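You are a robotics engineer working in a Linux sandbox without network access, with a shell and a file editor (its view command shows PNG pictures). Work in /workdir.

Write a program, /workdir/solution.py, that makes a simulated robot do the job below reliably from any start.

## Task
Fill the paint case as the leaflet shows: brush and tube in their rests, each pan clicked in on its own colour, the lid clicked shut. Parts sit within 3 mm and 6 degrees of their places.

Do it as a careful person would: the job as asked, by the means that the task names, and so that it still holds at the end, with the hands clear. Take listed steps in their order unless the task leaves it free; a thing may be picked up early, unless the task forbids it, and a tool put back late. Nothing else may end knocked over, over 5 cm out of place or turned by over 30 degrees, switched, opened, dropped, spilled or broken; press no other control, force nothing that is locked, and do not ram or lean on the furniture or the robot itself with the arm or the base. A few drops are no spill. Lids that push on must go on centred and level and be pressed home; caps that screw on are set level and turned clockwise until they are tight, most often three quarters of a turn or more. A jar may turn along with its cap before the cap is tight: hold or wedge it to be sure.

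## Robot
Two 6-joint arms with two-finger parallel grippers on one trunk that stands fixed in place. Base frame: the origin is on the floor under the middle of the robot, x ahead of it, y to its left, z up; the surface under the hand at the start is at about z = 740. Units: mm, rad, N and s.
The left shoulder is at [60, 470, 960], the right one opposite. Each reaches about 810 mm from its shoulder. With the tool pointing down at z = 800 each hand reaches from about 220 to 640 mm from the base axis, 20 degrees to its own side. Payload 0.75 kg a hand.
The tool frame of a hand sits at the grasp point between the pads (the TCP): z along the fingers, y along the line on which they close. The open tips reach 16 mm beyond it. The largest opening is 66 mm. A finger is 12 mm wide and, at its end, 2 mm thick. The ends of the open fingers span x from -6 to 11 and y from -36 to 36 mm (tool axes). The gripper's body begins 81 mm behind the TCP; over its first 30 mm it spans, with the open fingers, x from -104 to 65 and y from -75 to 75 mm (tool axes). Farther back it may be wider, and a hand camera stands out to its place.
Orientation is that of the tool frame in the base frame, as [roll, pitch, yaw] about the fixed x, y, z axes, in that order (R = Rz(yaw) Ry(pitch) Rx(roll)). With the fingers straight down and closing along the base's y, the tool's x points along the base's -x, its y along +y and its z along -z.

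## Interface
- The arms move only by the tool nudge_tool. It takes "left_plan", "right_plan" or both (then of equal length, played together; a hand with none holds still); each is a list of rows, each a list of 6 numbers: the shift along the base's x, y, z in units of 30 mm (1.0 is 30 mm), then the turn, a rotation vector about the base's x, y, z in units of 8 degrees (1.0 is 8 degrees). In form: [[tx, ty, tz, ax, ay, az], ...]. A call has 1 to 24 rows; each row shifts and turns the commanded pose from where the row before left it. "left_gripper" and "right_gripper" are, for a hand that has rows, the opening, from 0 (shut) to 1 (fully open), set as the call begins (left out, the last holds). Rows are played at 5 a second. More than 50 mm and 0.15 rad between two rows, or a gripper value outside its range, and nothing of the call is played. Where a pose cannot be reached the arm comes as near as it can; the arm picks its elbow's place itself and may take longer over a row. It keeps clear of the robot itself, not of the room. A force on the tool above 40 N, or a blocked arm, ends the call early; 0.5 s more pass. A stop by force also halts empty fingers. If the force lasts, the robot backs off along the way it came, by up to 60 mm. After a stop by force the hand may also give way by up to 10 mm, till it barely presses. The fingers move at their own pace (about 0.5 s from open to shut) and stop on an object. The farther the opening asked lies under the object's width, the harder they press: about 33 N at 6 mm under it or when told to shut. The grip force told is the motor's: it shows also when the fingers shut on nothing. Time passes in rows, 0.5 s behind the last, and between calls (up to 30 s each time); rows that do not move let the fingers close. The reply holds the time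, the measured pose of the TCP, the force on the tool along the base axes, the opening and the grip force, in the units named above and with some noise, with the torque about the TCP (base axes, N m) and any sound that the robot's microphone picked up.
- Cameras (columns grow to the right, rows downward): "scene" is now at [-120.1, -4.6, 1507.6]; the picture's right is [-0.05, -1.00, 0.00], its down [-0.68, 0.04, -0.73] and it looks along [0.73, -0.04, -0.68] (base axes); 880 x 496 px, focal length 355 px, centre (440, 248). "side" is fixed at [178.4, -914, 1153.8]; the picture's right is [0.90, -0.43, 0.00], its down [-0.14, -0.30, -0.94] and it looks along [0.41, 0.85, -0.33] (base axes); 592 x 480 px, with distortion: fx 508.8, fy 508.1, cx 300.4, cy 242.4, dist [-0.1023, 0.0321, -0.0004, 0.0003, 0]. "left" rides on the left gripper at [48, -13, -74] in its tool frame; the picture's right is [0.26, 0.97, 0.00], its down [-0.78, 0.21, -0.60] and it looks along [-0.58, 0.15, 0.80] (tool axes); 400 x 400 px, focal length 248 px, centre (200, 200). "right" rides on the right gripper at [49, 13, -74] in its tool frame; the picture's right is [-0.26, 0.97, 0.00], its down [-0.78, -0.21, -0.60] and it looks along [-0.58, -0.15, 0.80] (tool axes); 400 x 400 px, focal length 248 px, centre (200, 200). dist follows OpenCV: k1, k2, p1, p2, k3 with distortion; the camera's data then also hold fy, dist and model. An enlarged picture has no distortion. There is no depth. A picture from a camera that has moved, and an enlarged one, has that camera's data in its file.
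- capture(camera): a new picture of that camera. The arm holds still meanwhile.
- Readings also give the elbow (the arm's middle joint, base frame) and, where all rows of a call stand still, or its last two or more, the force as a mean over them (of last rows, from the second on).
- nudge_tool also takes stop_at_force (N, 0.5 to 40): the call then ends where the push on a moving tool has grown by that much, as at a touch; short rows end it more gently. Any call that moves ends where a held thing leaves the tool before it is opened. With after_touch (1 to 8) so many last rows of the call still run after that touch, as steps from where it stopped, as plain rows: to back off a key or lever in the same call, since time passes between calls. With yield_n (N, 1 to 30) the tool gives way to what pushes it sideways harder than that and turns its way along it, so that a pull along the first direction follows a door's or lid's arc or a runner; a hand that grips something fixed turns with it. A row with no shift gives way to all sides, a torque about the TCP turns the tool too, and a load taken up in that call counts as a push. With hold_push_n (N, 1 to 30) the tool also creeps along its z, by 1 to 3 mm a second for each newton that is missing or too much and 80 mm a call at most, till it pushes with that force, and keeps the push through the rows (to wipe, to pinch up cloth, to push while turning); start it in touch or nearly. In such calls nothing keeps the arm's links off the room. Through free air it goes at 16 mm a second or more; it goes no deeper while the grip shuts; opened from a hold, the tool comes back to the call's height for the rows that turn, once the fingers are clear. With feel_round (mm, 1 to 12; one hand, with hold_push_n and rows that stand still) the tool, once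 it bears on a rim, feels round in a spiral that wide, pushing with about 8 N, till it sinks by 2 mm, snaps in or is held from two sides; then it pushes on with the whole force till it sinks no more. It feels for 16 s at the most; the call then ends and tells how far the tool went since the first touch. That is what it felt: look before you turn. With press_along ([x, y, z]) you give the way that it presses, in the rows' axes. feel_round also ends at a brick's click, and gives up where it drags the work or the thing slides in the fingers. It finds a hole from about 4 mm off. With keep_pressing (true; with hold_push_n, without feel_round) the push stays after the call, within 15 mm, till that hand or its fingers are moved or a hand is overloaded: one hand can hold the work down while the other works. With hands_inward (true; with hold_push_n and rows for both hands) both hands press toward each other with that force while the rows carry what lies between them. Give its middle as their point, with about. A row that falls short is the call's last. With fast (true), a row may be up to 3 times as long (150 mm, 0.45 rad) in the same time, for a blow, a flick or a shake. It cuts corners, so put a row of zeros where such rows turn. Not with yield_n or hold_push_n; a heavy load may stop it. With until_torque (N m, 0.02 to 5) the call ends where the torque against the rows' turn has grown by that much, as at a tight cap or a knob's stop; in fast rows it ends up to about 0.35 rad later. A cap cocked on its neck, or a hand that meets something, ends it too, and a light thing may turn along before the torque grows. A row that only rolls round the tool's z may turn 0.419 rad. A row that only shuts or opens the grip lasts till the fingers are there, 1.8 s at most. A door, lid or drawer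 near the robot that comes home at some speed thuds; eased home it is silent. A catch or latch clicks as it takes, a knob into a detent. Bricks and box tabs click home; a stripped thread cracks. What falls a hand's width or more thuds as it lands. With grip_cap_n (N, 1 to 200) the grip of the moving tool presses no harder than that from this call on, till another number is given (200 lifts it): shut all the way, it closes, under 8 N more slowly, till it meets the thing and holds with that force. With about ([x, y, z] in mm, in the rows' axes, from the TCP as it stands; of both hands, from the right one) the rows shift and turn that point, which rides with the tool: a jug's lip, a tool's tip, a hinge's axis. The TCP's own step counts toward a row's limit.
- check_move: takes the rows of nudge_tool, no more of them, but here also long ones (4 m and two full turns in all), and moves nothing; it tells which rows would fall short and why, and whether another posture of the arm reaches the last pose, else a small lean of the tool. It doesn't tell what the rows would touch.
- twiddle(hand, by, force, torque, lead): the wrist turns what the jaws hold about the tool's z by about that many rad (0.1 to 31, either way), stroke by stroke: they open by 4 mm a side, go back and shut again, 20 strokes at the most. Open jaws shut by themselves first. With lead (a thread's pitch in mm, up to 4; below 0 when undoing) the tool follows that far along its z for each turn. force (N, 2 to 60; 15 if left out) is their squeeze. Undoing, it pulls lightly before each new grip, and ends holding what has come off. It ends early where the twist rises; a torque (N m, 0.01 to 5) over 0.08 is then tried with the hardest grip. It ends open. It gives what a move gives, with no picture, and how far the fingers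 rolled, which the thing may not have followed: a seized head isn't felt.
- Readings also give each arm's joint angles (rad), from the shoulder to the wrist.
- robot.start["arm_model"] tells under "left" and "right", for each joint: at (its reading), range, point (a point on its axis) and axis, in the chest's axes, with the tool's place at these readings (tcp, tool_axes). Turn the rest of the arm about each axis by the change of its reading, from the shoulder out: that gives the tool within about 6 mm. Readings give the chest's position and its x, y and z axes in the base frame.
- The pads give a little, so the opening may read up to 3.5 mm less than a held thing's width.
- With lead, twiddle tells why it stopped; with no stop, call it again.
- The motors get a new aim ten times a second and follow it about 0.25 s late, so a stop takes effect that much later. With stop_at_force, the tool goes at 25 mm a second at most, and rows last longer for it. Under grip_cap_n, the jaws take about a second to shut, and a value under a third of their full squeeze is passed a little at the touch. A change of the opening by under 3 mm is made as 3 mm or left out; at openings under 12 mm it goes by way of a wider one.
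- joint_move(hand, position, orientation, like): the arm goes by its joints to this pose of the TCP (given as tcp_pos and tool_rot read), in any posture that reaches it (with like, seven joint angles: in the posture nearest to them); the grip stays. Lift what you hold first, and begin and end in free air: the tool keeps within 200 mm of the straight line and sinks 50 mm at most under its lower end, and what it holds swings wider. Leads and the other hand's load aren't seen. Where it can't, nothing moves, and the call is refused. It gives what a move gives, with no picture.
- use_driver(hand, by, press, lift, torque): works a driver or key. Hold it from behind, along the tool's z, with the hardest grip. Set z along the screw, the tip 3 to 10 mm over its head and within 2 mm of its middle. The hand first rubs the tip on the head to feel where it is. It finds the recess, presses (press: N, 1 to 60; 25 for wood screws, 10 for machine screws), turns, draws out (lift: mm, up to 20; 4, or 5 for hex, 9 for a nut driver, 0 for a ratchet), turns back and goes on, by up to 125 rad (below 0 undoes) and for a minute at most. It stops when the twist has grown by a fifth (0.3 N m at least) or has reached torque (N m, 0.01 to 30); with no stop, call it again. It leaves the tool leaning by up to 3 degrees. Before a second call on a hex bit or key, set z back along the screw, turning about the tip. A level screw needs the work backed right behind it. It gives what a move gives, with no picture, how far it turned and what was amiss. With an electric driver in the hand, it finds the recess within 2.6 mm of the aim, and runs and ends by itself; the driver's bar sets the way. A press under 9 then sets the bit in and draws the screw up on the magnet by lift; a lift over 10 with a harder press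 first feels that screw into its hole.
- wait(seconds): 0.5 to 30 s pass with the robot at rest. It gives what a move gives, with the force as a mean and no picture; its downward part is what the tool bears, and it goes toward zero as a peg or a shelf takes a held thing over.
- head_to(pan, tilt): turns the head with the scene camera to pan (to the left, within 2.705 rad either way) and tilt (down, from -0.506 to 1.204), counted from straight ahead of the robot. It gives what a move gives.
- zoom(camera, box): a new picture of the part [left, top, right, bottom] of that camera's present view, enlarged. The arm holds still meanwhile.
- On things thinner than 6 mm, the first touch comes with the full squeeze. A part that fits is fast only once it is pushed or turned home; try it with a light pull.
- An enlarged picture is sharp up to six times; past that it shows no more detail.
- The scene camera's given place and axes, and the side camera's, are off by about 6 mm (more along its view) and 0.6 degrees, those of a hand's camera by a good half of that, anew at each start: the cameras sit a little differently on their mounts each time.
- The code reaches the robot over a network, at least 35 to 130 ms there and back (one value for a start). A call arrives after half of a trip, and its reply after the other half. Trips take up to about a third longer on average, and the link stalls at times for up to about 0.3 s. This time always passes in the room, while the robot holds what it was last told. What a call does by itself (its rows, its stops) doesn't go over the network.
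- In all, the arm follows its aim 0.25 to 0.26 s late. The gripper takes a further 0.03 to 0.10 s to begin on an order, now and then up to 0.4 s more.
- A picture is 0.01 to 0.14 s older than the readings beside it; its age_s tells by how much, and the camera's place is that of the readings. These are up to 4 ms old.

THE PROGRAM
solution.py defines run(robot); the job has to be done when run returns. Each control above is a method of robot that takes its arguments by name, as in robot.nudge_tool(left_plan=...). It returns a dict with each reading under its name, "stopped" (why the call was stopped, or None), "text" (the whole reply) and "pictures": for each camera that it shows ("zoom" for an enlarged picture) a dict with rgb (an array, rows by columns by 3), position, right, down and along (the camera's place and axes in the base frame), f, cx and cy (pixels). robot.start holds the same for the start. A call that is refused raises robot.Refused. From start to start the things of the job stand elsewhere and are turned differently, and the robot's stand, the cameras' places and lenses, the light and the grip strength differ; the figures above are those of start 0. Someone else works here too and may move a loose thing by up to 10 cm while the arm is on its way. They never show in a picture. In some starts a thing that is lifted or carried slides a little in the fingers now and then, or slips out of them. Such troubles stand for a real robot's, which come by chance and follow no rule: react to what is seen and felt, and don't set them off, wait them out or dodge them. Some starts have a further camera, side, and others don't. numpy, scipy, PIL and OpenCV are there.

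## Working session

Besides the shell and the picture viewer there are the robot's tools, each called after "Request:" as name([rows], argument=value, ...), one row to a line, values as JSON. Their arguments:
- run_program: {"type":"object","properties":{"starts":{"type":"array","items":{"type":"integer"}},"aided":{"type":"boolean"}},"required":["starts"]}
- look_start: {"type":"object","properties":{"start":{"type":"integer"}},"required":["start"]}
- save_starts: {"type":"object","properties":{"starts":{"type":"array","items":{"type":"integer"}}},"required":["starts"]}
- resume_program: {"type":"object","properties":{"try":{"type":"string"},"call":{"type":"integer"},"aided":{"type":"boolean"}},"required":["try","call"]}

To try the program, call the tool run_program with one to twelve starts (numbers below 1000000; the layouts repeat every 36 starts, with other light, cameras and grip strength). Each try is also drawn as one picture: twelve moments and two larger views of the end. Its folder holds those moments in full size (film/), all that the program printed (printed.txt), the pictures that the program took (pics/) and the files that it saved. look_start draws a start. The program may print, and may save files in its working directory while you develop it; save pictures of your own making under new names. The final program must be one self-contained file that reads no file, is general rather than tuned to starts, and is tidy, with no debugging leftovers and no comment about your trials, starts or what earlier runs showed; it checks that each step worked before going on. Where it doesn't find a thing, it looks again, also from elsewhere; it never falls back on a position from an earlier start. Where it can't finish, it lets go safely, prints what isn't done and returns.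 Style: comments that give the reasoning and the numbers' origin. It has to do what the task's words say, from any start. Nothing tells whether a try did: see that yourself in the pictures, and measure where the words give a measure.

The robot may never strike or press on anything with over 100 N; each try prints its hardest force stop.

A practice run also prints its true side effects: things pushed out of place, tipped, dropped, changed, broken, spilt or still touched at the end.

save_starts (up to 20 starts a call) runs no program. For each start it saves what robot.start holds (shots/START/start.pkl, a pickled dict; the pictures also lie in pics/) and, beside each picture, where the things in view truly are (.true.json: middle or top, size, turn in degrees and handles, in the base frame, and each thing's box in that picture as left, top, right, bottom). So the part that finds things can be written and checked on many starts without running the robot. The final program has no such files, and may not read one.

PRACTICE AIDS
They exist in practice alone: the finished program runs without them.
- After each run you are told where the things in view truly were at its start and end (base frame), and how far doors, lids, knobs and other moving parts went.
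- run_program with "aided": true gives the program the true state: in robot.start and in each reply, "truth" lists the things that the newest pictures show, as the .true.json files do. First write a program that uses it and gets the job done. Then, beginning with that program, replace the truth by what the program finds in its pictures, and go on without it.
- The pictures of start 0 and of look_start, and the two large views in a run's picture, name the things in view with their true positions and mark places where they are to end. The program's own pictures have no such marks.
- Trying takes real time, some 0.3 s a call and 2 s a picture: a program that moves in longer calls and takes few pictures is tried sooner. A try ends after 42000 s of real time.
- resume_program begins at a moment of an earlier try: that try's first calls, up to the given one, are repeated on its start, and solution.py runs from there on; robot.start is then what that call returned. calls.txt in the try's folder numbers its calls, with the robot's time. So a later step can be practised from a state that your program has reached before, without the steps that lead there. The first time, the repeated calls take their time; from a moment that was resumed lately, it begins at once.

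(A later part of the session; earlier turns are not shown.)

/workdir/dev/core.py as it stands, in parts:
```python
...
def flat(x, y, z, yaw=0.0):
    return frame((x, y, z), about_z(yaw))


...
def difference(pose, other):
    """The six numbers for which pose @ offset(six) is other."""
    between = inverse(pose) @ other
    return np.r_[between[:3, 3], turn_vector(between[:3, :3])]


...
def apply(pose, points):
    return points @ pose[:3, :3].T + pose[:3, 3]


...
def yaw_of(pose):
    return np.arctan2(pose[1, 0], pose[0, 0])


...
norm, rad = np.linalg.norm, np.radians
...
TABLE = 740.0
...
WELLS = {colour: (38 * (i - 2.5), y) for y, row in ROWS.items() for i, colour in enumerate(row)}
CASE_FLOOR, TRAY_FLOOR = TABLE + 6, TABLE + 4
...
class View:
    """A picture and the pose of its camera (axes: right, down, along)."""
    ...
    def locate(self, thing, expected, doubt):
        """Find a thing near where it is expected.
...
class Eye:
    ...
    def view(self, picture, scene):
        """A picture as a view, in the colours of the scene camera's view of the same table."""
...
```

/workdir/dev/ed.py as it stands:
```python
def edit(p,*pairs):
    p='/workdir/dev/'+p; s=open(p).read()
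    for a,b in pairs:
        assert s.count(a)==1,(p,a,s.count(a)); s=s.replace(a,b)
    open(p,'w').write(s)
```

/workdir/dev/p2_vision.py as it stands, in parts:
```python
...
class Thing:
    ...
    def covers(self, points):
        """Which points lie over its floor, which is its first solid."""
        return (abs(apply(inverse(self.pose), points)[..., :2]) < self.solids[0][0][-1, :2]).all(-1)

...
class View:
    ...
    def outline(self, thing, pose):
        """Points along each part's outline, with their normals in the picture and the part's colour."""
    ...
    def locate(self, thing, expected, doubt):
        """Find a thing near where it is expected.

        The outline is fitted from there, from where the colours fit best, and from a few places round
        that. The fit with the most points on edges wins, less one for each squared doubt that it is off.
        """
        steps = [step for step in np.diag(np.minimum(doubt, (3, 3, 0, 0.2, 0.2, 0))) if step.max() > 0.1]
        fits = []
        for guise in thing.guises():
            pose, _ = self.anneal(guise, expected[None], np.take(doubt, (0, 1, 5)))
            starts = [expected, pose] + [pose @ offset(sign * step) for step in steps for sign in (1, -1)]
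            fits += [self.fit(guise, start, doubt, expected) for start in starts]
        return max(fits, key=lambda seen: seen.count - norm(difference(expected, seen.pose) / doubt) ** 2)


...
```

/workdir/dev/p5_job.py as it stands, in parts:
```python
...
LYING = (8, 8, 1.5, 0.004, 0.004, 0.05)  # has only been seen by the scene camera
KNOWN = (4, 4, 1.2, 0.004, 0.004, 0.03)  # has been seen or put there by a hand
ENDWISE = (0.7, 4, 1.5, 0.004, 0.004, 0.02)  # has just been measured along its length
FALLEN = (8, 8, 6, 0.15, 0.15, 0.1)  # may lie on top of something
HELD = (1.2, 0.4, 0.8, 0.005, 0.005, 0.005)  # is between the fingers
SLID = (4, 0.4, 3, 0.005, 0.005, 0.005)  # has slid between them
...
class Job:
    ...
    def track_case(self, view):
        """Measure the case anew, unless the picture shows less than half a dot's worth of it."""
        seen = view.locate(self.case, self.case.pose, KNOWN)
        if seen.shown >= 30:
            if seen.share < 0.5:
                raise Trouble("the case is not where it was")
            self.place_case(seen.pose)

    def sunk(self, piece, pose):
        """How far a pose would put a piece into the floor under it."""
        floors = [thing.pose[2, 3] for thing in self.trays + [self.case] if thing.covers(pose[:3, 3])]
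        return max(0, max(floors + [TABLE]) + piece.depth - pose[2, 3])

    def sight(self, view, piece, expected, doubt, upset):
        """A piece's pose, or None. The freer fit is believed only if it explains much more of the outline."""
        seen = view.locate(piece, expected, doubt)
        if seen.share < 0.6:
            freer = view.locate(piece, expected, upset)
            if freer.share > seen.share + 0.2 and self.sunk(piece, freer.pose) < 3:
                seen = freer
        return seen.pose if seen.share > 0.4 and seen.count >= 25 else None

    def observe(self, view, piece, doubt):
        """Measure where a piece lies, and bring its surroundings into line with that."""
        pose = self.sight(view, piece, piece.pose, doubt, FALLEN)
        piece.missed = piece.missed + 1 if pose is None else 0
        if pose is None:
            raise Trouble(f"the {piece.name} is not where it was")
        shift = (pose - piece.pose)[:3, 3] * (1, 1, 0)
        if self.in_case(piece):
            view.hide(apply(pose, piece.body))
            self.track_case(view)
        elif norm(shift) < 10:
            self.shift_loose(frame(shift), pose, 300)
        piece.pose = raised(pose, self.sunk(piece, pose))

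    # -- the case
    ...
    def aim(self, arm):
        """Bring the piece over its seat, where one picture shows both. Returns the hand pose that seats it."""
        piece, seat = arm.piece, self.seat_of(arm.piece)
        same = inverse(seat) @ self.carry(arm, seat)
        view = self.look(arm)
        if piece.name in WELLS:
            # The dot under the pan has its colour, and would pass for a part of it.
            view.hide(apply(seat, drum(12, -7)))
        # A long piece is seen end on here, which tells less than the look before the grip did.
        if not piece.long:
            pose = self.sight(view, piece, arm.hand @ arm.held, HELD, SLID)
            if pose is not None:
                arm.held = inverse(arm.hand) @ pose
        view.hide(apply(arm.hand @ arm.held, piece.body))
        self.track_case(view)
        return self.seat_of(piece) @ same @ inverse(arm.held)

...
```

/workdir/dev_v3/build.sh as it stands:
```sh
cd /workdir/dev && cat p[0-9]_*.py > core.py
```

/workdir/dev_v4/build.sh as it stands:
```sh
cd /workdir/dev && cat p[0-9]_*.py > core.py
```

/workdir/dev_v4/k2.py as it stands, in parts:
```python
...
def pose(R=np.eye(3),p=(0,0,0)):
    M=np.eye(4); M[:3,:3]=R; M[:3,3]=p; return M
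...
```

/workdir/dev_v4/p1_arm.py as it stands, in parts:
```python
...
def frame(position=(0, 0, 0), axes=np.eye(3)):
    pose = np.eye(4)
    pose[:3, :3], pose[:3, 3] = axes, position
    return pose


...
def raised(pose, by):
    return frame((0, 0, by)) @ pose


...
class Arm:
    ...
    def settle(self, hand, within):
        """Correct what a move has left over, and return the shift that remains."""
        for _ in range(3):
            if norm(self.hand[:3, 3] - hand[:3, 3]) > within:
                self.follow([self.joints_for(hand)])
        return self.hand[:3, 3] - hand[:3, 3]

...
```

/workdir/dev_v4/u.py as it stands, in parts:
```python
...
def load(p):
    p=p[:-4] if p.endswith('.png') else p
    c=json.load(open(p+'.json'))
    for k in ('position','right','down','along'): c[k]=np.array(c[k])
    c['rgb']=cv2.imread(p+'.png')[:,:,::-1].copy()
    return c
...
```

```bash
cd /workdir/runs; for s in 57 61 65 67; do echo == $s; awk '$1<70' 027_start$s/log.txt | grep -v -e spot -e calib -e fingers\ [lr] | head -36 | cut -c1-200; done | head -120
```

```text
== 57
6 == survey {'tray': [563, 302], 'tube': [668, 217], 'brush': [669, 349], 'red': [465, 238], 'yellow': [533, 378], 'orange': [589, -225], 'blue': [456, -224], 'purple': [613, 254], 'pink': [597, 303],
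6    off {'tube': 18, 'brush': 19, 'red': 16, 'yellow': 18, 'orange': 11, 'blue': 11, 'purple': 17, 'pink': 18, 'green': 19, 'teal': 18, 'brown': 11, 'grey': 11, 'white': 16, 'black': 17, 'lid': 9, 'c
13  FAR left [-1.3  0.1  5.6] room 0.31 [ 0.   0.4 -0.4]
22  slide ('right', array([44.5,  0.9,  3.6]), array([388.,  -6., 746.]), -144)
24  locate case KNOWN share 0.98 n 175 moved [ 0.1 -0.2  0.1] [-0.   0.   0.1] at [509.7 -16.5 746.1] -54.0 true ([511.0, -16.0, 747.0], -54.0, 0)
26  settle right 1.1 [-0.7 -0.8 -0.3] F [-0.3 -0.1  0.7] lean 20 at [532.1 -55.2 764.7]
30  settle right 2.1 [ 0.2 -0.4  2.1] F [-4.7 -3.8  0. ] lean 20 at [536.6 -52.  749.7]
31  grip right 0 -> 0.0 F [ 0.8  0.4 -0.2]
31 ## 31 Setback: the fingers missed the case's plate.
32  grip right 7.0 -> 5.9 F [-2.5 -2.3  0.1]
37 == survey {'tray': [546, 299], 'tube': [653, 216], 'brush': [652, 347], 'red': [449, 235], 'yellow': [516, 375], 'orange': [577, -228], 'blue': [444, -228], 'purple': [597, 251], 'pink': [581, 300]
37    off {'tube': 3, 'brush': 2, 'red': 0, 'yellow': 1, 'orange': 1, 'blue': 2, 'purple': 1, 'pink': 1, 'green': 2, 'teal': 1, 'brown': 2, 'grey': 1, 'white': 1, 'black': 0, 'lid': 3, 'case': 1}
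37  slide ('right', array([44.5,  0.9,  4.4]), array([376.,  -6., 746.]), -143)
40  locate case KNOWN share 1.00 n 177 moved [ 0.2 -0.7 -0.1] [0.  0.1 0.1] at [561.2  -6.  745.9] -52.7 true ([562.0, -5.0, 747.0], -53.0, 0)
42  FAR right [3.  0.7 5.3] room 0.19 [-2.5 -0.8  0.2]
43  FAR right [3.6 1.8 5.8] room 0.19 [3.7 3.  0.7]
44  settle right 2.6 [1.9 0.4 1.7] F [ 1.   1.2 -0.9] lean 30 at [582.5 -45.7 764.2]
48  FAR right [2.7 1.5 7.5] room 0.13 [0.6 1.3 0.3]
48  settle right 8.1 [2.7 1.5 7.5] F [0.6 1.3 0.3] lean 30 at [588.9 -40.8 750.3]
48 ## 48 Setback: something is in the fingers' way.
49  grip right 21.2 -> 21.1 F [2.5 1.3 0.7]
54 == survey {'tray': [546, 299], 'tube': [653, 216], 'brush': [652, 347], 'red': [449, 235], 'yellow': [516, 375], 'orange': [577, -228], 'blue': [444, -228], 'purple': [597, 251], 'pink': [581, 300]
54    off {'tube': 3, 'brush': 2, 'red': 0, 'yellow': 1, 'orange': 1, 'blue': 2, 'purple': 1, 'pink': 1, 'green': 2, 'teal': 1, 'brown': 2, 'grey': 1, 'white': 1, 'black': 0, 'lid': 3, 'case': 1}
54  slide ('right', array([44.5,  0.9,  4.4]), array([376.,  -6., 746.]), -143)
57  locate case KNOWN share 0.99 n 177 moved [ 0.2 -0.5 -0.1] [0.  0.1 0.1] at [561.4  -5.8 745.9] -52.7 true ([562.0, -5.0, 747.0], -53.0, 0)
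61  settle right 1.8 [-1.1 -1.  -1. ] F [ 0.6 -0.3 -0.5] lean 30 at [582.7 -45.5 764.1]
65  FAR right [1.6 1.3 6.1] room 0.13 [-3.8 -3.6  0.8]
65  settle right 6.5 [1.6 1.3 6.1] F [-3.8 -3.6  0.8] lean 30 at [589.1 -40.6 750.3]
65 ## 65 Setback: something is in the fingers' way.
66  grip right 21.2 -> 21.1 F [ 1.   1.  -0.1]
== 61
6 == survey {'tray': [539, -350], 'tube': [608, 159], 'brush': [619, 289], 'red': [537, 193], 'yellow': [487, 329], 'orange': [569, -259], 'blue': [439, -262], 'purple': [459, 274], 'pink': [578, 272]
6    off {'tube': 12, 'brush': 14, 'red': 13, 'yellow': 13, 'orange': 11, 'blue': 10, 'purple': 13, 'pink': 13, 'green': 13, 'teal': 12, 'brown': 10, 'grey': 11, 'white': 12, 'black': 12, 'lid': 10, '
10  FAR left [-0.5 -0.4  5.3] room 0.22 [-5.9  6.2 -1.5]
16  FAR left [-1.   0.9 -7.3] room 0.12 [ 0.3 -1.  -1.8]
23  slide ('right', array([-73. ,   0.5,   2.7]), array([340., -18., 746.]), 87)
25  locate case KNOWN share 0.00 n 0 moved [-0.5  0.9 -0.1] [-0.   0.  -0.8] at [550.6 -52.1 745.9] 26.7 true ([490.0, -34.0, 747.0], 27.0, 0)
25 ## 25 Setback: the case is not where it was.
26  grip right 66.0 -> 65.9 F [-4.3 -3.9  0.2]
31 == survey {'tray': [549, -339], 'tube': [615, 171], 'brush': [625, 301], 'red': [544, 204], 'yellow': [493, 340], 'orange': [579, -248], 'blue': [448, -252], 'purple': [465, 284], 'pink': [584, 284
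31    off {'tube': 6, 'brush': 7, 'red': 6, 'yellow': 6, 'orange': 6, 'blue': 5, 'purple': 5, 'pink': 7, 'green': 6, 'teal': 5, 'brown': 6, 'grey': 7, 'white': 6, 'black': 4, 'lid': 7, 'case': 5}
31  slide ('left', array([-4.5, -0.9,  4. ]), array([376., -18., 746.]), 38)
34  locate case KNOWN share 0.99 n 235 moved [-1.3  0.9  0.3] [-0.1 -0.1  0.2] at [477.5 -24.3 746.3] 27.8 true ([480.0, -29.0, 747.0], 27.0, 0)
38  settle left 0.8 [-0.4  0.7  0.1] F [ 1.7 -1.9 -0.7] lean 25 at [470.7 -21.2 764.8]
41  settle left 1.1 [1.  0.2 0.3] F [ 2.7 -3.4 -1. ] lean 25 at [473.9 -27.2 750.3]
42  grip left 0 -> 3.9 F [ 1.5 -2.9 -0.1]
44  grip left 14 -> 13.7 F [ 0.2  0.6 -0.6]
46  locate case KNOWN share 1.00 n 232 moved [0.9 0.1 0.8] [-0.  -0.1  0.6] at [376.6 -17.3 746.8] 38.2 true ([379.0, -20.0, 747.0], 37.0, 0)
46  slide None
50 == survey {'tray': [549, -339], 'tube': [615, 170], 'brush': [625, 301], 'red': [544, 204], 'yellow': [493, 340], 'orange': [579, -248], 'blue': [448, -252], 'purple': [465, 284], 'pink': [584, 284
50    off {'tube': 6, 'brush': 7, 'red': 6, 'yellow': 6, 'orange': 6, 'blue': 5, 'purple': 5, 'pink': 7, 'green': 6, 'teal': 5, 'brown': 7, 'grey': 8, 'white': 6, 'black': 4, 'lid': 7, 'case': 3}
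64 == put_in tube t 122.6
64  move left 8.4 25 None [440.5  35.7 755. ]
68  locate tube LYING share 0.86 n 77 moved [-1.7 -0.3  0.2] [-0.  0.  0.] at [611.3 173.2 752.9] -94.6 true ([618.0, 165.0, 754.0], -95.0, 0)
68  move left 7.3 25 None [440.5  35.7 755. ]
== 65
6 == survey {'tray': [555, -277], 'tube': [652, 263], 'brush': [643, 393], 'red': [515, 243], 'yellow': [507, 414], 'orange': [590, -205], 'blue': [458, -184], 'purple': [438, 256], 'pink': [578, 323]
6    off {'tube': 9, 'brush': 7, 'red': 9, 'yellow': 8, 'orange': 10, 'blue': 11, 'purple': 8, 'pink': 8, 'green': 8, 'teal': 8, 'brown': 10, 'grey': 10, 'white': 7, 'black': 9, 'lid': 11, 'case': 9}
22  slide ('left', array([44.5,  0.5,  2.7]), array([340.,  18., 746.]), 89)
27  locate case KNOWN share 0.99 n 184 moved [-0.6 -0.3  0.1] [ 0.1  0.1 -0. ] at [512.6  47.6 746.1] 149.2 true ([510.0, 45.0, 747.0], 149.0, 0)
30  settle left 1.4 [ 0.9 -1.1 -0.4] F [ 3.4 -3.  -0.7] lean 8 at [475.3  72.  764.5]
34  FAR left [ 2.6 -1.7  7.4] room 0.2 [-3.3  2.2  1.6]
34  settle left 8.1 [ 2.6 -1.7  7.4] F [-3.3  2.2  1.6] lean 8 at [474.2  70.  748.7]
34 ## 34 Setback: something is in the fingers' way.
35  grip left 21.0 -> 20.9 F [ 2.8 -2.   0.3]
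40 == survey {'tray': [546, -272], 'tube': [647, 268], 'brush': [639, 398], 'red': [509, 249], 'yellow': [502, 420], 'orange': [581, -200], 'blue': [449, -178], 'purple': [433, 262], 'pink': [573, 328
40    off {'tube': 4, 'brush': 2, 'red': 3, 'yellow': 2, 'orange': 4, 'blue': 4, 'purple': 3, 'pink': 3, 'green': 3, 'teal': 2, 'brown': 3, 'grey': 3, 'white': 2, 'black': 3, 'lid': 4, 'case': 3}
40  slide ('left', array([44.5,  0. ,  2. ]), array([340.,  18., 746.]), 90)
43  locate case KNOWN share 1.00 n 178 moved [-0.7  1.4  0.6] [ 0.1 -0.1 -0.1] at [428.2  67.4 746.6] 150.0 true ([427.0, 66.0, 747.0], 150.0, 0)
47  settle left 2.1 [-0.9  1.3 -1.4] F [-1.7  1.  -0.8] lean 0 at [389.7  89.6 764.7]
50  settle left 0.8 [ 0.6 -0.2  0.4] F [ 1.4 -2.  -1.1] lean 0 at [389.7  89.6 748.7]
51  grip left 0 -> 2.5 F [ 1.  -3.4  0.5]
53  FAR left [ 5.3  0.9 -0. ] room 0.47 [ 3.  -3.4  3.3]
54  grip left 14 -> 13.6 F [ 0.1  0.5 -0.3]
56  locate case KNOWN share 0.98 n 187 moved [ 1.3 -8.2  1.1] [0.2 0.2 2.6] at [348.2  19.4 747.1] 92.7 true ([346.0, 20.0, 747.0], 93.0, 0)
56  slide None
60 == survey {'tray': [545, -272], 'tube': [647, 268], 'brush': [639, 398], 'red': [509, 249], 'yellow': [503, 420], 'orange': [581, -200], 'blue': [449, -178], 'purple': [433, 262], 'pink': [573, 328
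60    off {'tube': 3, 'brush': 2, 'red': 3, 'yellow': 2, 'orange': 3, 'blue': 4, 'purple': 3, 'pink': 3, 'green': 3, 'teal': 2, 'brown': 3, 'grey': 3, 'white': 2, 'black': 3, 'lid': 4, 'case': 4}
69  FAR right [-0.1  0.2 -5.1] room 0.61 [4.  6.2 1.3]
== 67
6 == survey {'tray': [534, -398], 'tube': [430, 103], 'brush': [644, 242], 'red': [447, 196], 'yellow': [510, 270], 'orange': [587, -303], 'blue': [454, -289], 'purple': [504, 185], 'pink': [565, 174]
6    off {'tube': 4, 'brush': 7, 'red': 5, 'yellow': 7, 'orange': 4, 'blue': 5, 'purple': 5, 'pink': 5, 'green': 7, 'teal': 7, 'brown': 4, 'grey': 4, 'white': 4, 'black': 4, 'lid': 6, 'case': 2}
14  FAR left [-0.4  0.3  5. ] room 0.17 [-6.6  5.9 -1.7]
18  FAR right [ 0.4 -0.2 -6.7] room 0.27 [4.9 4.7 0.4]
23  slide ('right', array([-4.5,  0.7,  3.2]), array([376., -30., 746.]), -1)
25  locate case KNOWN share 1.00 n 212 moved [-1.2 -0.6 -0.8] [-0.1 -0.1  0.1] at [505.3 -61.8 745.2] -1.0 true ([513.0, -59.0, 747.0], 0.0, 0)
26  settle right 1.4 [ 0.3 -1.2  0.7] F [-3.8 -2.7 -0.2] lean 15 at [500.7 -65.1 763.9]
28  settle right 0.9 [0.5 0.7 0.2] F [4.7 3.  0.2] lean 15 at [500.8 -60.9 748.5]
29  grip right 0 -> 3.8 F [ 3.8  3.4 -0.2]
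31  grip right 14 -> 13.8 F [ 0.5 -0.5 -1.2]
33  locate case KNOWN share 0.05 n 11 moved [ 0.3 -0.8 -0.9] [-0.  -0.   0.8] at [376.3 -30.8 745.1] -0.3 true ([310.0, -37.0, 747.0], 1.0, 0)
33 ## 33 Setback: the case is not where it was.
34  grip right 20.8 -> 20.8 F [-1.9 -2.9 -0.6]
39 == survey {'tray': [517, -398], 'tube': [427, 105], 'brush': [646, 238], 'red': [448, 197], 'yellow': [513, 270], 'orange': [573, -305], 'blue': [440, -288], 'purple': [504, 185], 'pink': [565, 172
39    off {'tube': 5, 'brush': 9, 'red': 4, 'yellow': 6, 'orange': 10, 'blue': 9, 'purple': 5, 'pink': 6, 'green': 7, 'teal': 4, 'brown': 10, 'grey': 11, 'white': 5, 'black': 7, 'lid': 13, 'case': 5}
39  slide None
39 == put_in tube t 69.6
39  move left 2.7 25 None [388.8 -34.8 754.9]
41  locate tube LYING share 0.87 n 81 moved [ 1.9  1.5 -1.6] [-0.   0.  -0.1] at [426.9 107.6 750.9] 61.4 true ([432.0, 107.0, 751.0], 63.0, 0)
41  move left 6.4 25 None [388.8 -34.8 754.9]
44  locate tube ENDWISE share 0.72 n 82 moved [-0.8 -1.1 -0.3] [ 0. -0.  0.] at [427.4 106.3 750.7] 61.4 true ([432.0, 107.0, 751.0], 63.0, 0)
44  move left 6.4 25 None [388.8 -34.8 754.9]
45  settle left 0.3 [0.1 0.2 0.2] F [ 4.2 -2.5 -1.1] lean 15 at [425.9 103.6 762.7]
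46  settle left 0.4 [-0.  -0.3  0.3] F [ 0.4 -0.4 -0.1] lean 15 at [427.9 107.2 747.2]
47  grip left 0 -> 13.1 F [-0.9  0.7 -0.1]
49  locate case KNOWN share 1.00 n 97 moved [-2.3 -0.5  0.5] [-0.  -0.  -0.1] at [303.2 -34.8 746.5] -0.4 true ([310.0, -37.0, 747.0], 1.0, 0)
50  settle left 0.6 [-0.2 -0.4  0.5] F [-3.5  5.3 -1.1] lean 15 at [387.2 -35.4 761.1]
51  settle left 0.8 [-0.4  0.4 -0.5] F [-0.7  1.1  0.7] lean 15 at [387.2 -35.4 752.6]
51  lower tube True [-0.4  0.4 -0. ] [-0.7  1.1  0.7]
52  grip left 21 -> 21.1 F [ 1.8 -2.9 -1.6]
56  locate tube KNOWN share 0.86 n 79 moved [ 1.4  0.8 -0.2] [-0.   0.   0.2] at [387.9 -34.6 755.3] -0.3 true ([393.0, -35.0, 755.0], 1.0, 0)
56  locate case KNOWN share 1.00 n 108 moved [1.8 0.4 0.5] [-0.   0.1  0.1] at [304.9 -34.4 747. ] -0.3 true ([310.0, -36.0, 747.0], 1.0, 0)
56  inspect tube 0.14 miss [-0.3  0.3 -0.7] true (array([-0.3, -0.4,  0. ]), 0)
56 == put_in brush t 110.6
56  move left 6.0 21 None [265.9 -34.2 756.1]
58  locate brush LYING share 0.94 n 104 moved [-1.4 -0.6  0.5] [-0.  -0.  -0.5] at [645.8 240.6 754.5] -90.9 true ([650.0, 246.0, 754.0], -90.0, 0)
```

```bash
cd /workdir/runs; awk '$1>=38 && $1<=85' 027_start57/joints.txt | awk '{print $1,$2,$3,"q",$4,$5,$6,$8,"| moved",$10,$11,$12,$14,"| err",$16,$17,$18,$19,$20,$21}'; awk '$1>=66 && $1<95' 027_start57/log.txt | grep -v -e spot -e calib -e survey| cut -c1-180 | head -20
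```

```text
39 right 28 q -0.6812 0.908 1.0524 0.6484 | moved -573.4 1450.5 -1160.2 -830.3 | err 2.0 -4.0 5.7 -4.7 -0.8 4.2
41 right 5 q -0.6791 1.0292 0.9147 0.6645 | moved 0.1 126.1 -144.0 17.5 | err 2.4 -1.5 -7.9 -4.9 10.6 3.6
42 right 1 q -0.6791 1.0292 0.9147 0.6645 | moved -2.4 1.5 7.9 -10.6 | err 1.4 2.5 -23.2 2.6 19.0 -4.7
43 right 1 q -0.6791 1.0292 0.9147 0.6645 | moved -1.4 -2.5 23.2 -19.0 | err 0.4 2.1 -21.8 3.8 11.1 -1.2
44 right 1 q -0.6791 1.0292 0.9147 0.6645 | moved -0.4 -2.1 21.8 -11.1 | err 0.6 1.3 -6.5 3.5 -0.3 -0.8
45 right 4 q -0.6786 1.0945 0.831 0.6829 | moved -0.2 64.0 -77.2 18.7 | err -0.0 -7.0 8.3 -3.7 -3.2 0.3
46 right 1 q -0.6786 1.0945 0.831 0.6829 | moved 0.0 7.0 -8.3 3.2 | err 0.8 -6.3 5.4 -0.9 4.3 3.0
47 right 1 q -0.6786 1.0945 0.831 0.6829 | moved -0.8 6.3 -5.4 -4.3 | err 0.8 -7.2 2.8 0.2 4.7 1.4
48 right 1 q -0.6786 1.0945 0.831 0.6829 | moved -0.8 7.2 -2.8 -4.7 | err 0.9 -5.1 -13.0 -0.6 9.4 0.7
50 right 6 q -0.6795 0.8986 1.0497 0.6494 | moved -1.5 -190.5 230.1 -39.5 | err 2.0 -0.7 1.5 1.3 -2.6 2.2
51 right 10 q -0.6775 0.7814 0.9315 0.8828 | moved 0.0 -116.5 -119.6 236.0 | err 0.0 -0.2 -3.7 -0.3 7.9 -0.1
56 right 28 q -0.6812 0.9079 1.0524 0.6484 | moved -572.5 1450.0 -1159.8 -832.2 | err 1.4 -1.0 6.2 -6.6 -7.2 9.7
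58 right 5 q -0.6789 1.0304 0.9124 0.6654 | moved 0.1 123.8 -145.8 24.2 | err 0.1 -6.7 8.9 -1.2 3.2 -1.4
59 right 1 q -0.6789 1.0304 0.9124 0.6654 | moved -0.1 6.7 -8.9 -3.2 | err -0.1 -4.1 2.5 -2.2 2.8 -2.4
60 right 1 q -0.6789 1.0304 0.9124 0.6654 | moved 0.1 4.1 -2.5 -2.8 | err -0.2 -1.1 -2.1 1.2 1.7 -1.7
61 right 1 q -0.6789 1.0304 0.9124 0.6654 | moved 0.2 1.1 2.1 -1.7 | err -0.2 -2.9 8.2 1.5 -1.8 -1.2
62 right 4 q -0.6785 1.0959 0.8283 0.6841 | moved 0.6 68.3 -92.2 20.4 | err 0.2 -0.6 -6.1 -6.0 9.9 4.6
63 right 1 q -0.6785 1.0959 0.8283 0.6841 | moved -0.2 0.6 6.1 -9.9 | err 0.2 2.5 2.2 -6.1 -1.4 4.8
64 right 1 q -0.6785 1.0959 0.8283 0.6841 | moved -0.2 -2.5 -2.2 1.4 | err -0.2 -3.2 9.3 -2.3 -5.7 1.5
65 right 1 q -0.6785 1.0959 0.8283 0.6841 | moved 0.2 3.2 -9.3 5.7 | err 0.8 -5.0 -9.4 -4.2 8.9 7.5
67 right 6 q -0.6794 0.9006 1.0486 0.6516 | moved -1.5 -190.4 229.6 -39.2 | err 0.1 3.9 -7.9 5.9 5.1 -4.9
68 right 10 q -0.6793 0.7875 0.918 0.8964 | moved 0.0 -117.0 -122.7 239.6 | err -0.1 5.0 -1.2 -0.9 1.1 -0.9
73 right 28 q -0.6812 0.9079 1.0524 0.6484 | moved -568.6 1448.2 -1159.3 -832.9 | err -0.5 -1.5 -5.4 -1.9 8.0 2.4
75 right 5 q -0.6789 1.0283 0.9167 0.6631 | moved 2.2 122.4 -130.3 6.3 | err -2.3 -3.3 3.4 -2.3 1.4 1.9
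76 right 1 q -0.6789 1.0283 0.9167 0.6631 | moved 2.3 3.3 -3.4 -1.4 | err -1.6 -0.2 -1.4 1.5 0.3 -2.9
77 right 4 q -0.6784 1.0935 0.8331 0.6814 | moved 2.0 65.4 -82.1 18.1 | err -1.2 -8.4 7.5 -4.0 1.5 3.9
78 right 1 q -0.6784 1.0935 0.8331 0.6814 | moved 1.2 8.4 -7.5 -1.5 | err -0.6 -0.9 1.7 -2.0 -1.3 0.3
81 right 36 q -1.1659 1.0317 0.9549 1.4382 | moved -487.7 -62.5 126.2 748.4 | err 1.8 6.5 -12.6 -5.2 7.4 8.2
83 right 6 q -1.2013 1.026 0.813 1.5877 | moved -37.0 -11.1 -131.0 143.5 | err 0.4 1.5 2.6 -2.1 -3.7 1.0
85 right 10 q -1.2008 0.9308 0.6419 1.8316 | moved 0.0 -93.5 -178.0 246.4 | err -0.5 4.1 9.1 -0.9 -11.3 -2.2
66  grip right 21.2 -> 21.1 F [ 1.   1.  -0.1]
71    off {'tube': 3, 'brush': 3, 'red': 0, 'yellow': 1, 'orange': 2, 'blue': 2, 'purple': 1, 'pink': 1, 'green': 2, 'teal': 1, 'brown': 2, 'grey': 1, 'white': 1, 'black': 0, 'lid'
71  slide ('right', array([44.5,  0.9,  4.4]), array([376.,  -6., 746.]), -143)
74  locate case KNOWN share 0.99 n 178 moved [ 0.1 -0.9 -0. ] [0.  0.1 0.1] at [561.  -6. 746.] -52.7 true ([562.0, -5.0, 747.0], -53.0, 0)
76  settle right 1.2 [-0.2  0.9  0.7] F [ 4.8  4.1 -1.4] lean 30 at [582.4 -45.7 764.2]
78  settle right 0.7 [-0.5  0.5  0.1] F [-4.4 -3.   0.9] lean 30 at [588.7 -40.8 750.3]
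79  grip right 0 -> 2.3 F [-5.9 -4.4  0.5]
82  grip right 14 -> 14.5 F [ 0.7  2.3 -0.6]
84  locate case KNOWN share 0.97 n 172 moved [ 0.4 -0.5  0.4] [0.2 0.1 0.9] at [375.4  -5.8 746.4] -141.9 true ([377.0, -5.0, 747.0], -142.0, 0)
84  slide None
85  FAR right [ 0.   0.4 -5. ] room 0.25 [ 0.4  2.4 -0.9]
88    off {'tube': 3, 'brush': 2, 'red': 0, 'yellow': 1, 'orange': 1, 'blue': 2, 'purple': 1, 'pink': 1, 'green': 2, 'teal': 1, 'brown': 2, 'grey': 1, 'white': 1, 'black': 0, 'lid'
```

```bash
cd /workdir/runs; cat > ../dev/t50.py <<'E'
import re,glob,sys,numpy as np,collections,pickle,os
R=[]
pat=re.compile(r'(\d+)\s+locate (\w+) (\w+) share ([\d.]+) n (\d+) moved \[(.*?)\] \[.*?\] at \[(.*?)\] (\S+) true \(\[(.*?)\]')
for f in glob.glob('/workdir/runs/'+sys.argv[1]+'/log.txt'):
    C=collections.defaultdict(dict)
    for l in open(f):
        m=pat.match(l)
        if m: C[m[1]][m[3] if m[2]!='case' else 'case']=(m[2],float(m[4]),int(m[5]),np.array(m[6].split(),float),np.array(m[7].split(),float),np.radians(float(m[8])),np.array(m[9].split(','),float))
    for n,c in C.items():
        if 'HELD' in c and 'case' in c and c['case'][2]>=25:
            off=(c['case'][4]-c['case'][6])[:2]
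            def e(k):
                name,sh,cnt,mv,at,a,tr=c[k]; Rm=np.array([[np.cos(a),-np.sin(a)],[np.sin(a),np.cos(a)]]); d=Rm.T@(at[:2]-tr[:2]-off); return d,d-mv[:2]
            aft,bef=e('HELD'); R.append((c['HELD'][0],c['HELD'][1],np.linalg.norm(bef),np.linalg.norm(aft),*( (c['SLID'][1],np.linalg.norm(e('SLID')[0])) if 'SLID' in c else (np.nan,np.nan)),os.path.basename(os.path.dirname(f)),n))
for name in sorted({r[0] for r in R}):
    v=np.array([r[1:4] for r in R if r[0]==name]); print(name,len(v),'share',v[:,0].min().round(2),np.median(v[:,0]).round(2),'before',np.sqrt((v[:,1]**2).mean()).round(1),v[:,1].max().round(1),'after',np.sqrt((v[:,2]**2).mean()).round(1),v[:,2].max().round(1))
for r in R:
    if r[1]<.62 or max(r[2:4])>2.6: print(r[0],np.round(r[1:6],2),*r[6:])
E
python ../dev/t50.py '02[567]_*'
```

```text
black 27 share 0.66 0.86 before 1.2 3.5 after 1.0 2.1
blue 26 share 0.74 0.89 before 1.3 2.8 after 1.3 2.4
brown 27 share 0.8 0.9 before 0.9 2.0 after 0.8 2.0
green 29 share 0.71 0.86 before 1.0 1.8 after 1.1 1.9
grey 35 share 0.55 0.91 before 1.7 6.5 after 1.7 7.2
orange 28 share 0.61 0.89 before 1.1 2.3 after 1.1 2.4
pink 32 share 0.72 0.93 before 1.1 2.0 after 0.9 1.5
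purple 29 share 0.77 0.89 before 1.3 3.4 after 1.1 2.3
red 29 share 0.76 0.88 before 1.1 2.0 after 0.8 1.7
teal 35 share 0.55 0.8 before 1.6 3.2 after 1.7 3.5
white 30 share 0.28 0.89 before 1.8 4.0 after 1.8 4.0
yellow 30 share 0.38 0.86 before 1.5 3.1 after 1.4 2.4
yellow [0.38 0.73 0.73 0.46 7.66] 027_start60 166
white [0.42 1.65 2.91 0.49 1.08] 027_start60 408
teal [0.87 3.21 3.47  nan  nan] 025_start12 317
white [0.28 0.9  1.28 0.68 0.85] 027_start64 409
white [0.99 4.01 4.03  nan  nan] 025_start38 536
blue [0.84 2.8  2.2   nan  nan] 026_start56 213
blue [0.89 2.69 1.51  nan  nan] 026_start41 224
grey [0.58 1.1  1.91 0.61 1.  ] 026_start41 416
grey [0.57 2.72 2.06 0.63 3.67] 026_start41 424
grey [0.55 2.78 2.4  0.68 0.71] 026_start41 452
white [0.82 2.99 2.26  nan  nan] 026_start41 477
black [0.74 3.5  1.92  nan  nan] 026_start41 525
grey [0.7  6.53 7.17  nan  nan] 027_start59 374
orange [0.61 0.31 0.91  nan  nan] 027_start65 207
teal [0.83 2.71 2.6   nan  nan] 027_start67 312
teal [0.62 3.09 2.33  nan  nan] 025_start15 312
teal [0.55 1.56 3.4  0.66 1.2 ] 025_start15 330
yellow [0.92 3.05 1.52  nan  nan] 027_start57 198
purple [0.89 3.43 2.02  nan  nan] 025_start11 238
white [0.97 3.23 3.16  nan  nan] 026_start38 397
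white [0.97 2.91 3.35  nan  nan] 026_start38 404
purple [0.96 2.61 1.87  nan  nan] 025_start45 252
grey [0.95 2.5  2.64  nan  nan] 025_start45 378
yellow [0.42 0.34 0.22 0.38 7.16] 026_start69 212
white [0.51 2.15 1.63 0.45 5.16] 027_start62 404
```

```bash
cd /workdir/runs; awk '$1>=362 && $1<=392' 027_start59/log.txt | cut -c1-190; echo; awk '$1>=524 && $1<=548' 025_start38/log.txt | cut -c1-190
```

```text
364  locate grey HELD share 0.96 n 71 moved [ 0.8  0.2 -1.1] [0.  0.2 0. ] at [330.4  51.2 781.2] 71.0 true ([331.0, 55.0, 783.0], -173.0, 1)
364  locate case KNOWN share 0.96 n 48 moved [-0.2  0.3 -2.4] [ 0.   0.  -1.3] at [387.   16.5 742.9] 179.8 true ([388.0, 21.0, 747.0], -178.0, 0)
368  settle right 2.5 [-0.2 -1.5 -2. ] F [-0.7 -1.3 -0.6] lean 8 at [330.2  52.5 760.9]
370   press 3 [-0.1  0.9  4.1] [-3.8 -6.4  8.1] 28.5
371   press 7 [-0.5  0.2  3.3] [-1.  -1.1 15.8] 28.5
372  lower grey False [-0.7  0.1  3.6] [-1.2 -2.7  0.1]
374  locate grey HELD share 0.70 n 57 moved [ 1.4 -0.6  0.3] [ 0.   0.1 -0. ] at [331.4  53.6 779. ] 59.9 true ([331.0, 57.0, 781.0], 174.0, 12)
374  locate case KNOWN share 0.65 n 31 moved [ 5.1 -3.9  0.2] [-0.  -0.   0.7] at [381.8  20.4 743. ] -179.5 true ([388.0, 21.0, 747.0], -178.0, 0)
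375  settle right 0.7 [ 0.2  0.6 -0.2] F [-0.2 -0.8 -0.8] lean 9 at [323.3  54.8 760.7]
376  FAR right [1.7 2.4 5.1] room 0.26 [ 0.8 -1.2  0.8]
377   press 3 [1.8 2.6 6.3] [1.9 1.5 5.9] 28.5
378   press 7 [1.8 2.3 5.2] [ 2.   3.6 12.5] 28.5
379  lower grey False [1.9 2.3 5.5] [-1.5 -3.3 -0.8]
381  locate grey HELD share 0.89 n 65 moved [-0.9  0.4 -0.5] [0.  0.2 0. ] at [324.1  55.4 778.5] 60.5 true ([324.0, 58.0, 781.0], 174.0, 1)
381  locate case KNOWN share 1.00 n 29 moved [-6.2  3.2 -0.6] [0.  0.1 0. ] at [388.   17.3 742.4] -179.5 true ([388.0, 21.0, 747.0], -178.0, 0)
385  settle right 1.0 [-1.  -0.1  0.2] F [-2.  -4.3  0. ] lean 9 at [324.1  55.3 761.3]
387   press 3 [0.2 1.1 4.6] [-1.7 -4.5  7.7] 28.5
388   press 7 [0.3 1.2 4.6] [ 0.7 -0.3 14.3] 28.5
389  lower grey False [0.1 1.2 4.8] [2.8 4.7 0. ]
390  grip right 37 -> 36.7 F [ 0.7 -0.5  0.3]
392  locate grey KNOWN share 0.77 n 71 moved [-3.6  1.6  1.9] [-0.1  0.  -0.2] at [328.1  54.3 753.6] -179.7 true ([328.0, 58.0, 756.0], 178.0, 14)
392  locate case KNOWN share 1.00 n 63 moved [-6.2  3.1 -0.5] [0.1 0.  0.2] at [388.1  17.4 742.5] -179.3 true ([388.0, 21.0, 747.0], -178.0, 0)
392  inspect grey 1.01 miss [ 2.6 -1.6  4. ] true (array([ 1.7, -3.1,  3. ]), 14)
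392 == put_in grey t 701.0
392  move left 1.3 41 None [330.7  52.7 749.6]

524   press 8 [-0.1 -1.   0.4] [-0.1 -0.2 13.7] 0.0
525   press 11 [-0.1 -1.   0.4] [ 1.4  0.9 16. ] 0.0
526    REPLY nudge_tool None ['heard: snap']
526   press 14 [-0.3 -0.8 -0.5] [ 0.1 -0.4 16.8] 0.0
527  push grey True
527 == put_in white t 966.6
527  move right 9.3 [468.3 -97.8 754.4]
529  locate white LYING share 0.83 n 58 moved [ 2.9  4.7 -1.1] [-0.  0.  0.] at [493.9  99.8 749.9] -60.7 true ([492.0, 91.0, 751.0], 88.0, 0)
529  move right 10.0 [468.3 -97.8 754.4]
531  settle right 0.5 [-0.4  0.2 -0.2] F [-1.3 -1.8 -0.4] lean 40 at [489.   94.2 765.8]
532  settle right 0.6 [-0.1 -0.3  0.5] F [ 1.5  2.8 -0.3] lean 40 at [495.7 102.  753.5]
533  grip right 0 -> 28.6 F [-3.1 -2.2 -0.4]
536  locate white HELD share 0.99 n 76 moved [ 0.1 -0.2  0.8] [-0.  -0.1  0. ] at [468.3 -98.9 781.3] 115.5 true ([465.0, -107.0, 782.0], 154.0, 1)
536  locate case KNOWN share 0.76 n 92 moved [ 2.8 -1.   1.2] [ 0.4  0.3 -1.4] at [379.1 -55.8 747.9] -5.8 true ([373.0, -61.0, 747.0], -5.0, 0)
539  settle right 0.8 [ 0.2 -0.2 -0.7] F [ 0.4  0.1 -1.1] lean 40 at [468.8 -98.8 767.4]
541   press 3 [ 1.6 -0.   3.4] [-1.5 -0.1  4.9] 28.6
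542   press 7 [1.5 0.2 3.1] [ 1.8  0.3 12.6] 28.6
543  lower white True [1.7 0.4 3.1] [-0.2 -1.1 -0.2]
544  grip right 37 -> 36.6 F [ 0.8  0.5 -0.4]
546  locate white KNOWN share 0.89 n 62 moved [-1.4  2.  -1.1] [-0.1 -0.   0. ] at [468.9 -99.  755.2] -5.8 true ([465.0, -105.0, 755.0], 159.0, 0)
546  locate case KNOWN share 0.88 n 112 moved [-0.9  0.1 -0.1] [0.2 0.2 0.5] at [378.3 -55.7 747.7] -5.3 true ([373.0, -61.0, 747.0], -5.0, 0)
546  inspect white 0.49 miss [-0.8  1.2  0.9] true (array([0.5, 0.2, 2. ]), 0)
547  settle right 1.0 [ 0.5 -0.9 -0. ] F [-2.4 -0.9 -0.5] lean 40 at [468.  -96.9 774.4]
```

```bash
cd /workdir/dev; cat > t51.py <<'E'
import sys,re,glob,os,pickle,collections; sys.path.insert(0,'/workdir/dev')
from core import *
from multiprocessing import Pool
pat=re.compile(r'(\d+)\s+locate (\w+) (\w+) share ([\d.]+) n (\d+) moved \[(.*?)\] \[.*?\] at \[(.*?)\] (\S+) true \(\[(.*?)\], (\S+),')
jobs=[]
for f in glob.glob('/workdir/runs/'+sys.argv[1]+'/log.txt'):
    C=collections.defaultdict(dict)
    for l in open(f):
        m=pat.match(l)
        if m: C[m[1]][m[3] if m[2]!='case' else 'case']=(m[2],float(m[4]),np.array(m[7].split(),float),np.array(m[9].split(','),float),float(m[10]))
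    jobs+=[(os.path.dirname(f),int(n),c) for n,c in C.items() if 'HELD' in c and 'case' in c and c['HELD'][1]>.6 and c['HELD'][0] in WELLS]
class C2(Case):
    def __init__(s,parts): s.p=parts; s.name='case'
    parts=property(lambda s:s.p)
    def guises(s): return [s]
CONF=[(None,1.2,.004),(1,1.2,.004),(1,.7,.003),(1,.4,.002)]
def one(j):
    d,n,c=j; pose,white,f,cen,exp,tr,parts,cp,doubt=pickle.load(open(f'{d}/ov/{n:03d}_case.pkl','rb'))
    im=cv2.imread(f'{d}/ov/{n:03d}_case.png')[...,::-1].astype(np.float32); im[im.sum(2)==0]=np.nan
    V=View(im,f,cen,pose); V.white=white; out=[]; w=np.r_[WELLS[c['HELD'][0]],0]
    true=apply(flat(*c['case'][3][:2],746,rad(c['case'][4])),w)-c['HELD'][3]
    for anchor,dz,dt in CONF:
        e=flat(*exp[:2,3],746,yaw_of(exp)) if anchor else exp
        s=V.locate(C2(parts),e,(4,4,dz,dt,dt,.03)); out.append(np.r_[apply(s.pose,w)-c['HELD'][2]-true,s.share,s.pose[2,3]-746])
    return out
if __name__=='__main__':
    R=np.array(Pool(2).map(one,jobs)); pickle.dump((jobs,R),open('/tmp/t51.pkl','wb'))
    for k,cf in enumerate(CONF):
        h=norm(R[:,k,:2],axis=1); print(cf,len(h),'lat rms',np.sqrt((h**2).mean()).round(2),'p95',np.percentile(h,95).round(1),'>3:',(h>3).sum(),'max',h.max().round(1),'z',R[:,k,2].mean().round(2),R[:,k,2].std().round(2),'share',R[:,k,3].mean().round(3),'<.5',(R[:,k,3]<.5).sum(),'case z',R[:,k,4].std().round(2))
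E
time OMP_NUM_THREADS=1 python t51.py '02[567]_*'
```

```text
(None, 1.2, 0.004) 350 lat rms 1.07 p95 1.9 >3: 3 max 7.1 z 0.37 0.77 share 0.931 <.5 0 case z 0.84
(1, 1.2, 0.004) 350 lat rms 1.06 p95 1.8 >3: 1 max 7.6 z 0.29 0.75 share 0.931 <.5 0 case z 0.73
(1, 0.7, 0.003) 350 lat rms 1.06 p95 1.8 >3: 3 max 7.7 z 0.3 0.71 share 0.929 <.5 0 case z 0.6
(1, 0.4, 0.002) 350 lat rms 1.1 p95 1.8 >3: 3 max 7.7 z 0.29 0.73 share 0.925 <.5 0 case z 0.45
real	2m54.059s
user	5m18.019s
sys	0m16.578s
```

```bash
cd /workdir/dev; python - <<'E'
from ed import edit
edit('p2_vision.py',("""        that. The fit with the most points on edges wins, less one for each squared doubt that it is off.
""","""        that. A fit gains one for each point on an edge, and loses one for each other point in sight and
        for each squared doubt that it is off.
"""),("""        return max(fits, key=lambda seen: seen.count - norm(difference(expected, seen.pose) / doubt) ** 2)""",
"""        return max(fits, key=lambda seen: 2 * seen.count - seen.shown
                   - norm(difference(expected, seen.pose) / doubt) ** 2)"""))
E
sh build.sh; sed -i 's/^CONF=.*/CONF=[(1,1.2,.004),(1,.8,.004)]/' t51.py; time OMP_NUM_THREADS=1 python t51.py '02[567]_*'; python - <<'E'
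import pickle,numpy as np
jobs,R=pickle.load(open('/tmp/t51.pkl','rb')); h=np.linalg.norm(R[:,1,:2],axis=1)
for i in np.argsort(-h)[:8]: print(jobs[i][0][-11:],jobs[i][1],jobs[i][2]['HELD'][:2],R[i,1].round(2))
E
```

```text
(1, 1.2, 0.004) 350 lat rms 0.98 p95 1.8 >3: 0 max 2.8 z 0.29 0.75 share 0.932 <.5 0 case z 0.73
(1, 0.8, 0.004) 350 lat rms 0.97 p95 1.8 >3: 0 max 2.9 z 0.29 0.71 share 0.932 <.5 0 case z 0.63
026_start38 404 ('white', 0.97) [ 1.09 -2.65  0.92  0.84  1.09]
025_start38 536 ('white', 0.99) [ 1.19 -2.38  1.31  0.82  1.33]
025_start38 464 ('teal', 0.88) [-1.25 -2.22 -0.41  0.97  0.46]
026_start38 397 ('white', 0.97) [ 0.62 -2.47  0.79  0.83  1.19]
025_start15 312 ('teal', 0.62) [ 2.51 -0.02 -1.67  0.86 -0.03]
026_start54 419 ('white', 0.88) [-1.08  2.23  1.67  0.69  0.23]
025_start11 207 ('blue', 0.84) [ 0.99 -2.18  1.31  1.   -0.08]
025_start38 563 ('black', 0.86) [ 2.14 -1.06 -0.34  0.93 -0.05]
real	1m31.599s
user	2m46.582s
sys	0m7.923s
```

```bash
cd /workdir/dev; python - <<'E'
from ed import edit
edit('p1_arm.py',("""        for _ in range(3):
            if norm(self.hand""","""        for _ in range(5):
            if norm(self.hand"""))
edit('p5_job.py',
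("KNOWN = (4, 4, 1.2, 0.004","KNOWN = (4, 4, 0.8, 0.004"),
("""        seen = view.locate(self.case, self.case.pose, KNOWN)
""","""        seen = view.locate(self.case, flat(*self.case.pose[:2, 3], CASE_FLOOR, yaw_of(self.case.pose)), KNOWN)
"""),
('''    def sunk(self, piece, pose):
        """How far a pose would put a piece into the floor under it."""
        floors = [thing.pose[2, 3] for thing in self.trays + [self.case] if thing.covers(pose[:3, 3])]
        return max(0, max(floors + [TABLE]) + piece.depth - pose[2, 3])

    def sight(self, view, piece, expected, doubt, upset):
        """A piece's pose, or None. The freer fit is believed only if it explains much more of the outline."""
''','''    def above_floor(self, piece, pose):
        floors = [thing.pose[2, 3] for thing in self.trays + [self.case] if thing.covers(pose[:3, 3])]
        return pose[2, 3] - piece.depth - max(floors + [TABLE])

    def sight(self, view, piece, expected, doubt, upset, share):
        """A piece's pose, or None if less than this share of its outline shows.

        The freer fit is believed only if it explains much more of the outline.
        """
'''),
("self.sunk(piece, freer.pose) < 3:","self.above_floor(piece, freer.pose) > -3:"),
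("return seen.pose if seen.share > 0.4 and","return seen.pose if seen.share > share and"),
("piece.pose, doubt, FALLEN)","piece.pose, doubt, FALLEN, 0.4)"),
("""        piece.pose = raised(pose, self.sunk(piece, pose))
""","""        # An outline's size tells its distance poorly, so the piece is moved along the line of sight to where
        # it can lie: not in the floor, and a pan at most 2 mm over it, unless it is on top of another thing.
        height, ray = self.above_floor(piece, pose), (pose - view.pose)[:3, 3]
        likely = height if piece.long or height > 9 else min(height, 2)
        piece.pose = frame((max(likely, 0) - height) * ray / ray[2]) @ pose
"""),
("arm.hand @ arm.held, HELD, SLID)","arm.hand @ arm.held, HELD, SLID, 0.6)"))
E
grep -n sunk *.py; sh build.sh
```

```text
core.py:1111:    def sunk(self, piece, pose):
core.py:1121:            if freer.share > seen.share + 0.2 and self.sunk(piece, freer.pose) < 3:
core.py:1137:        piece.pose = raised(pose, self.sunk(piece, pose))
```

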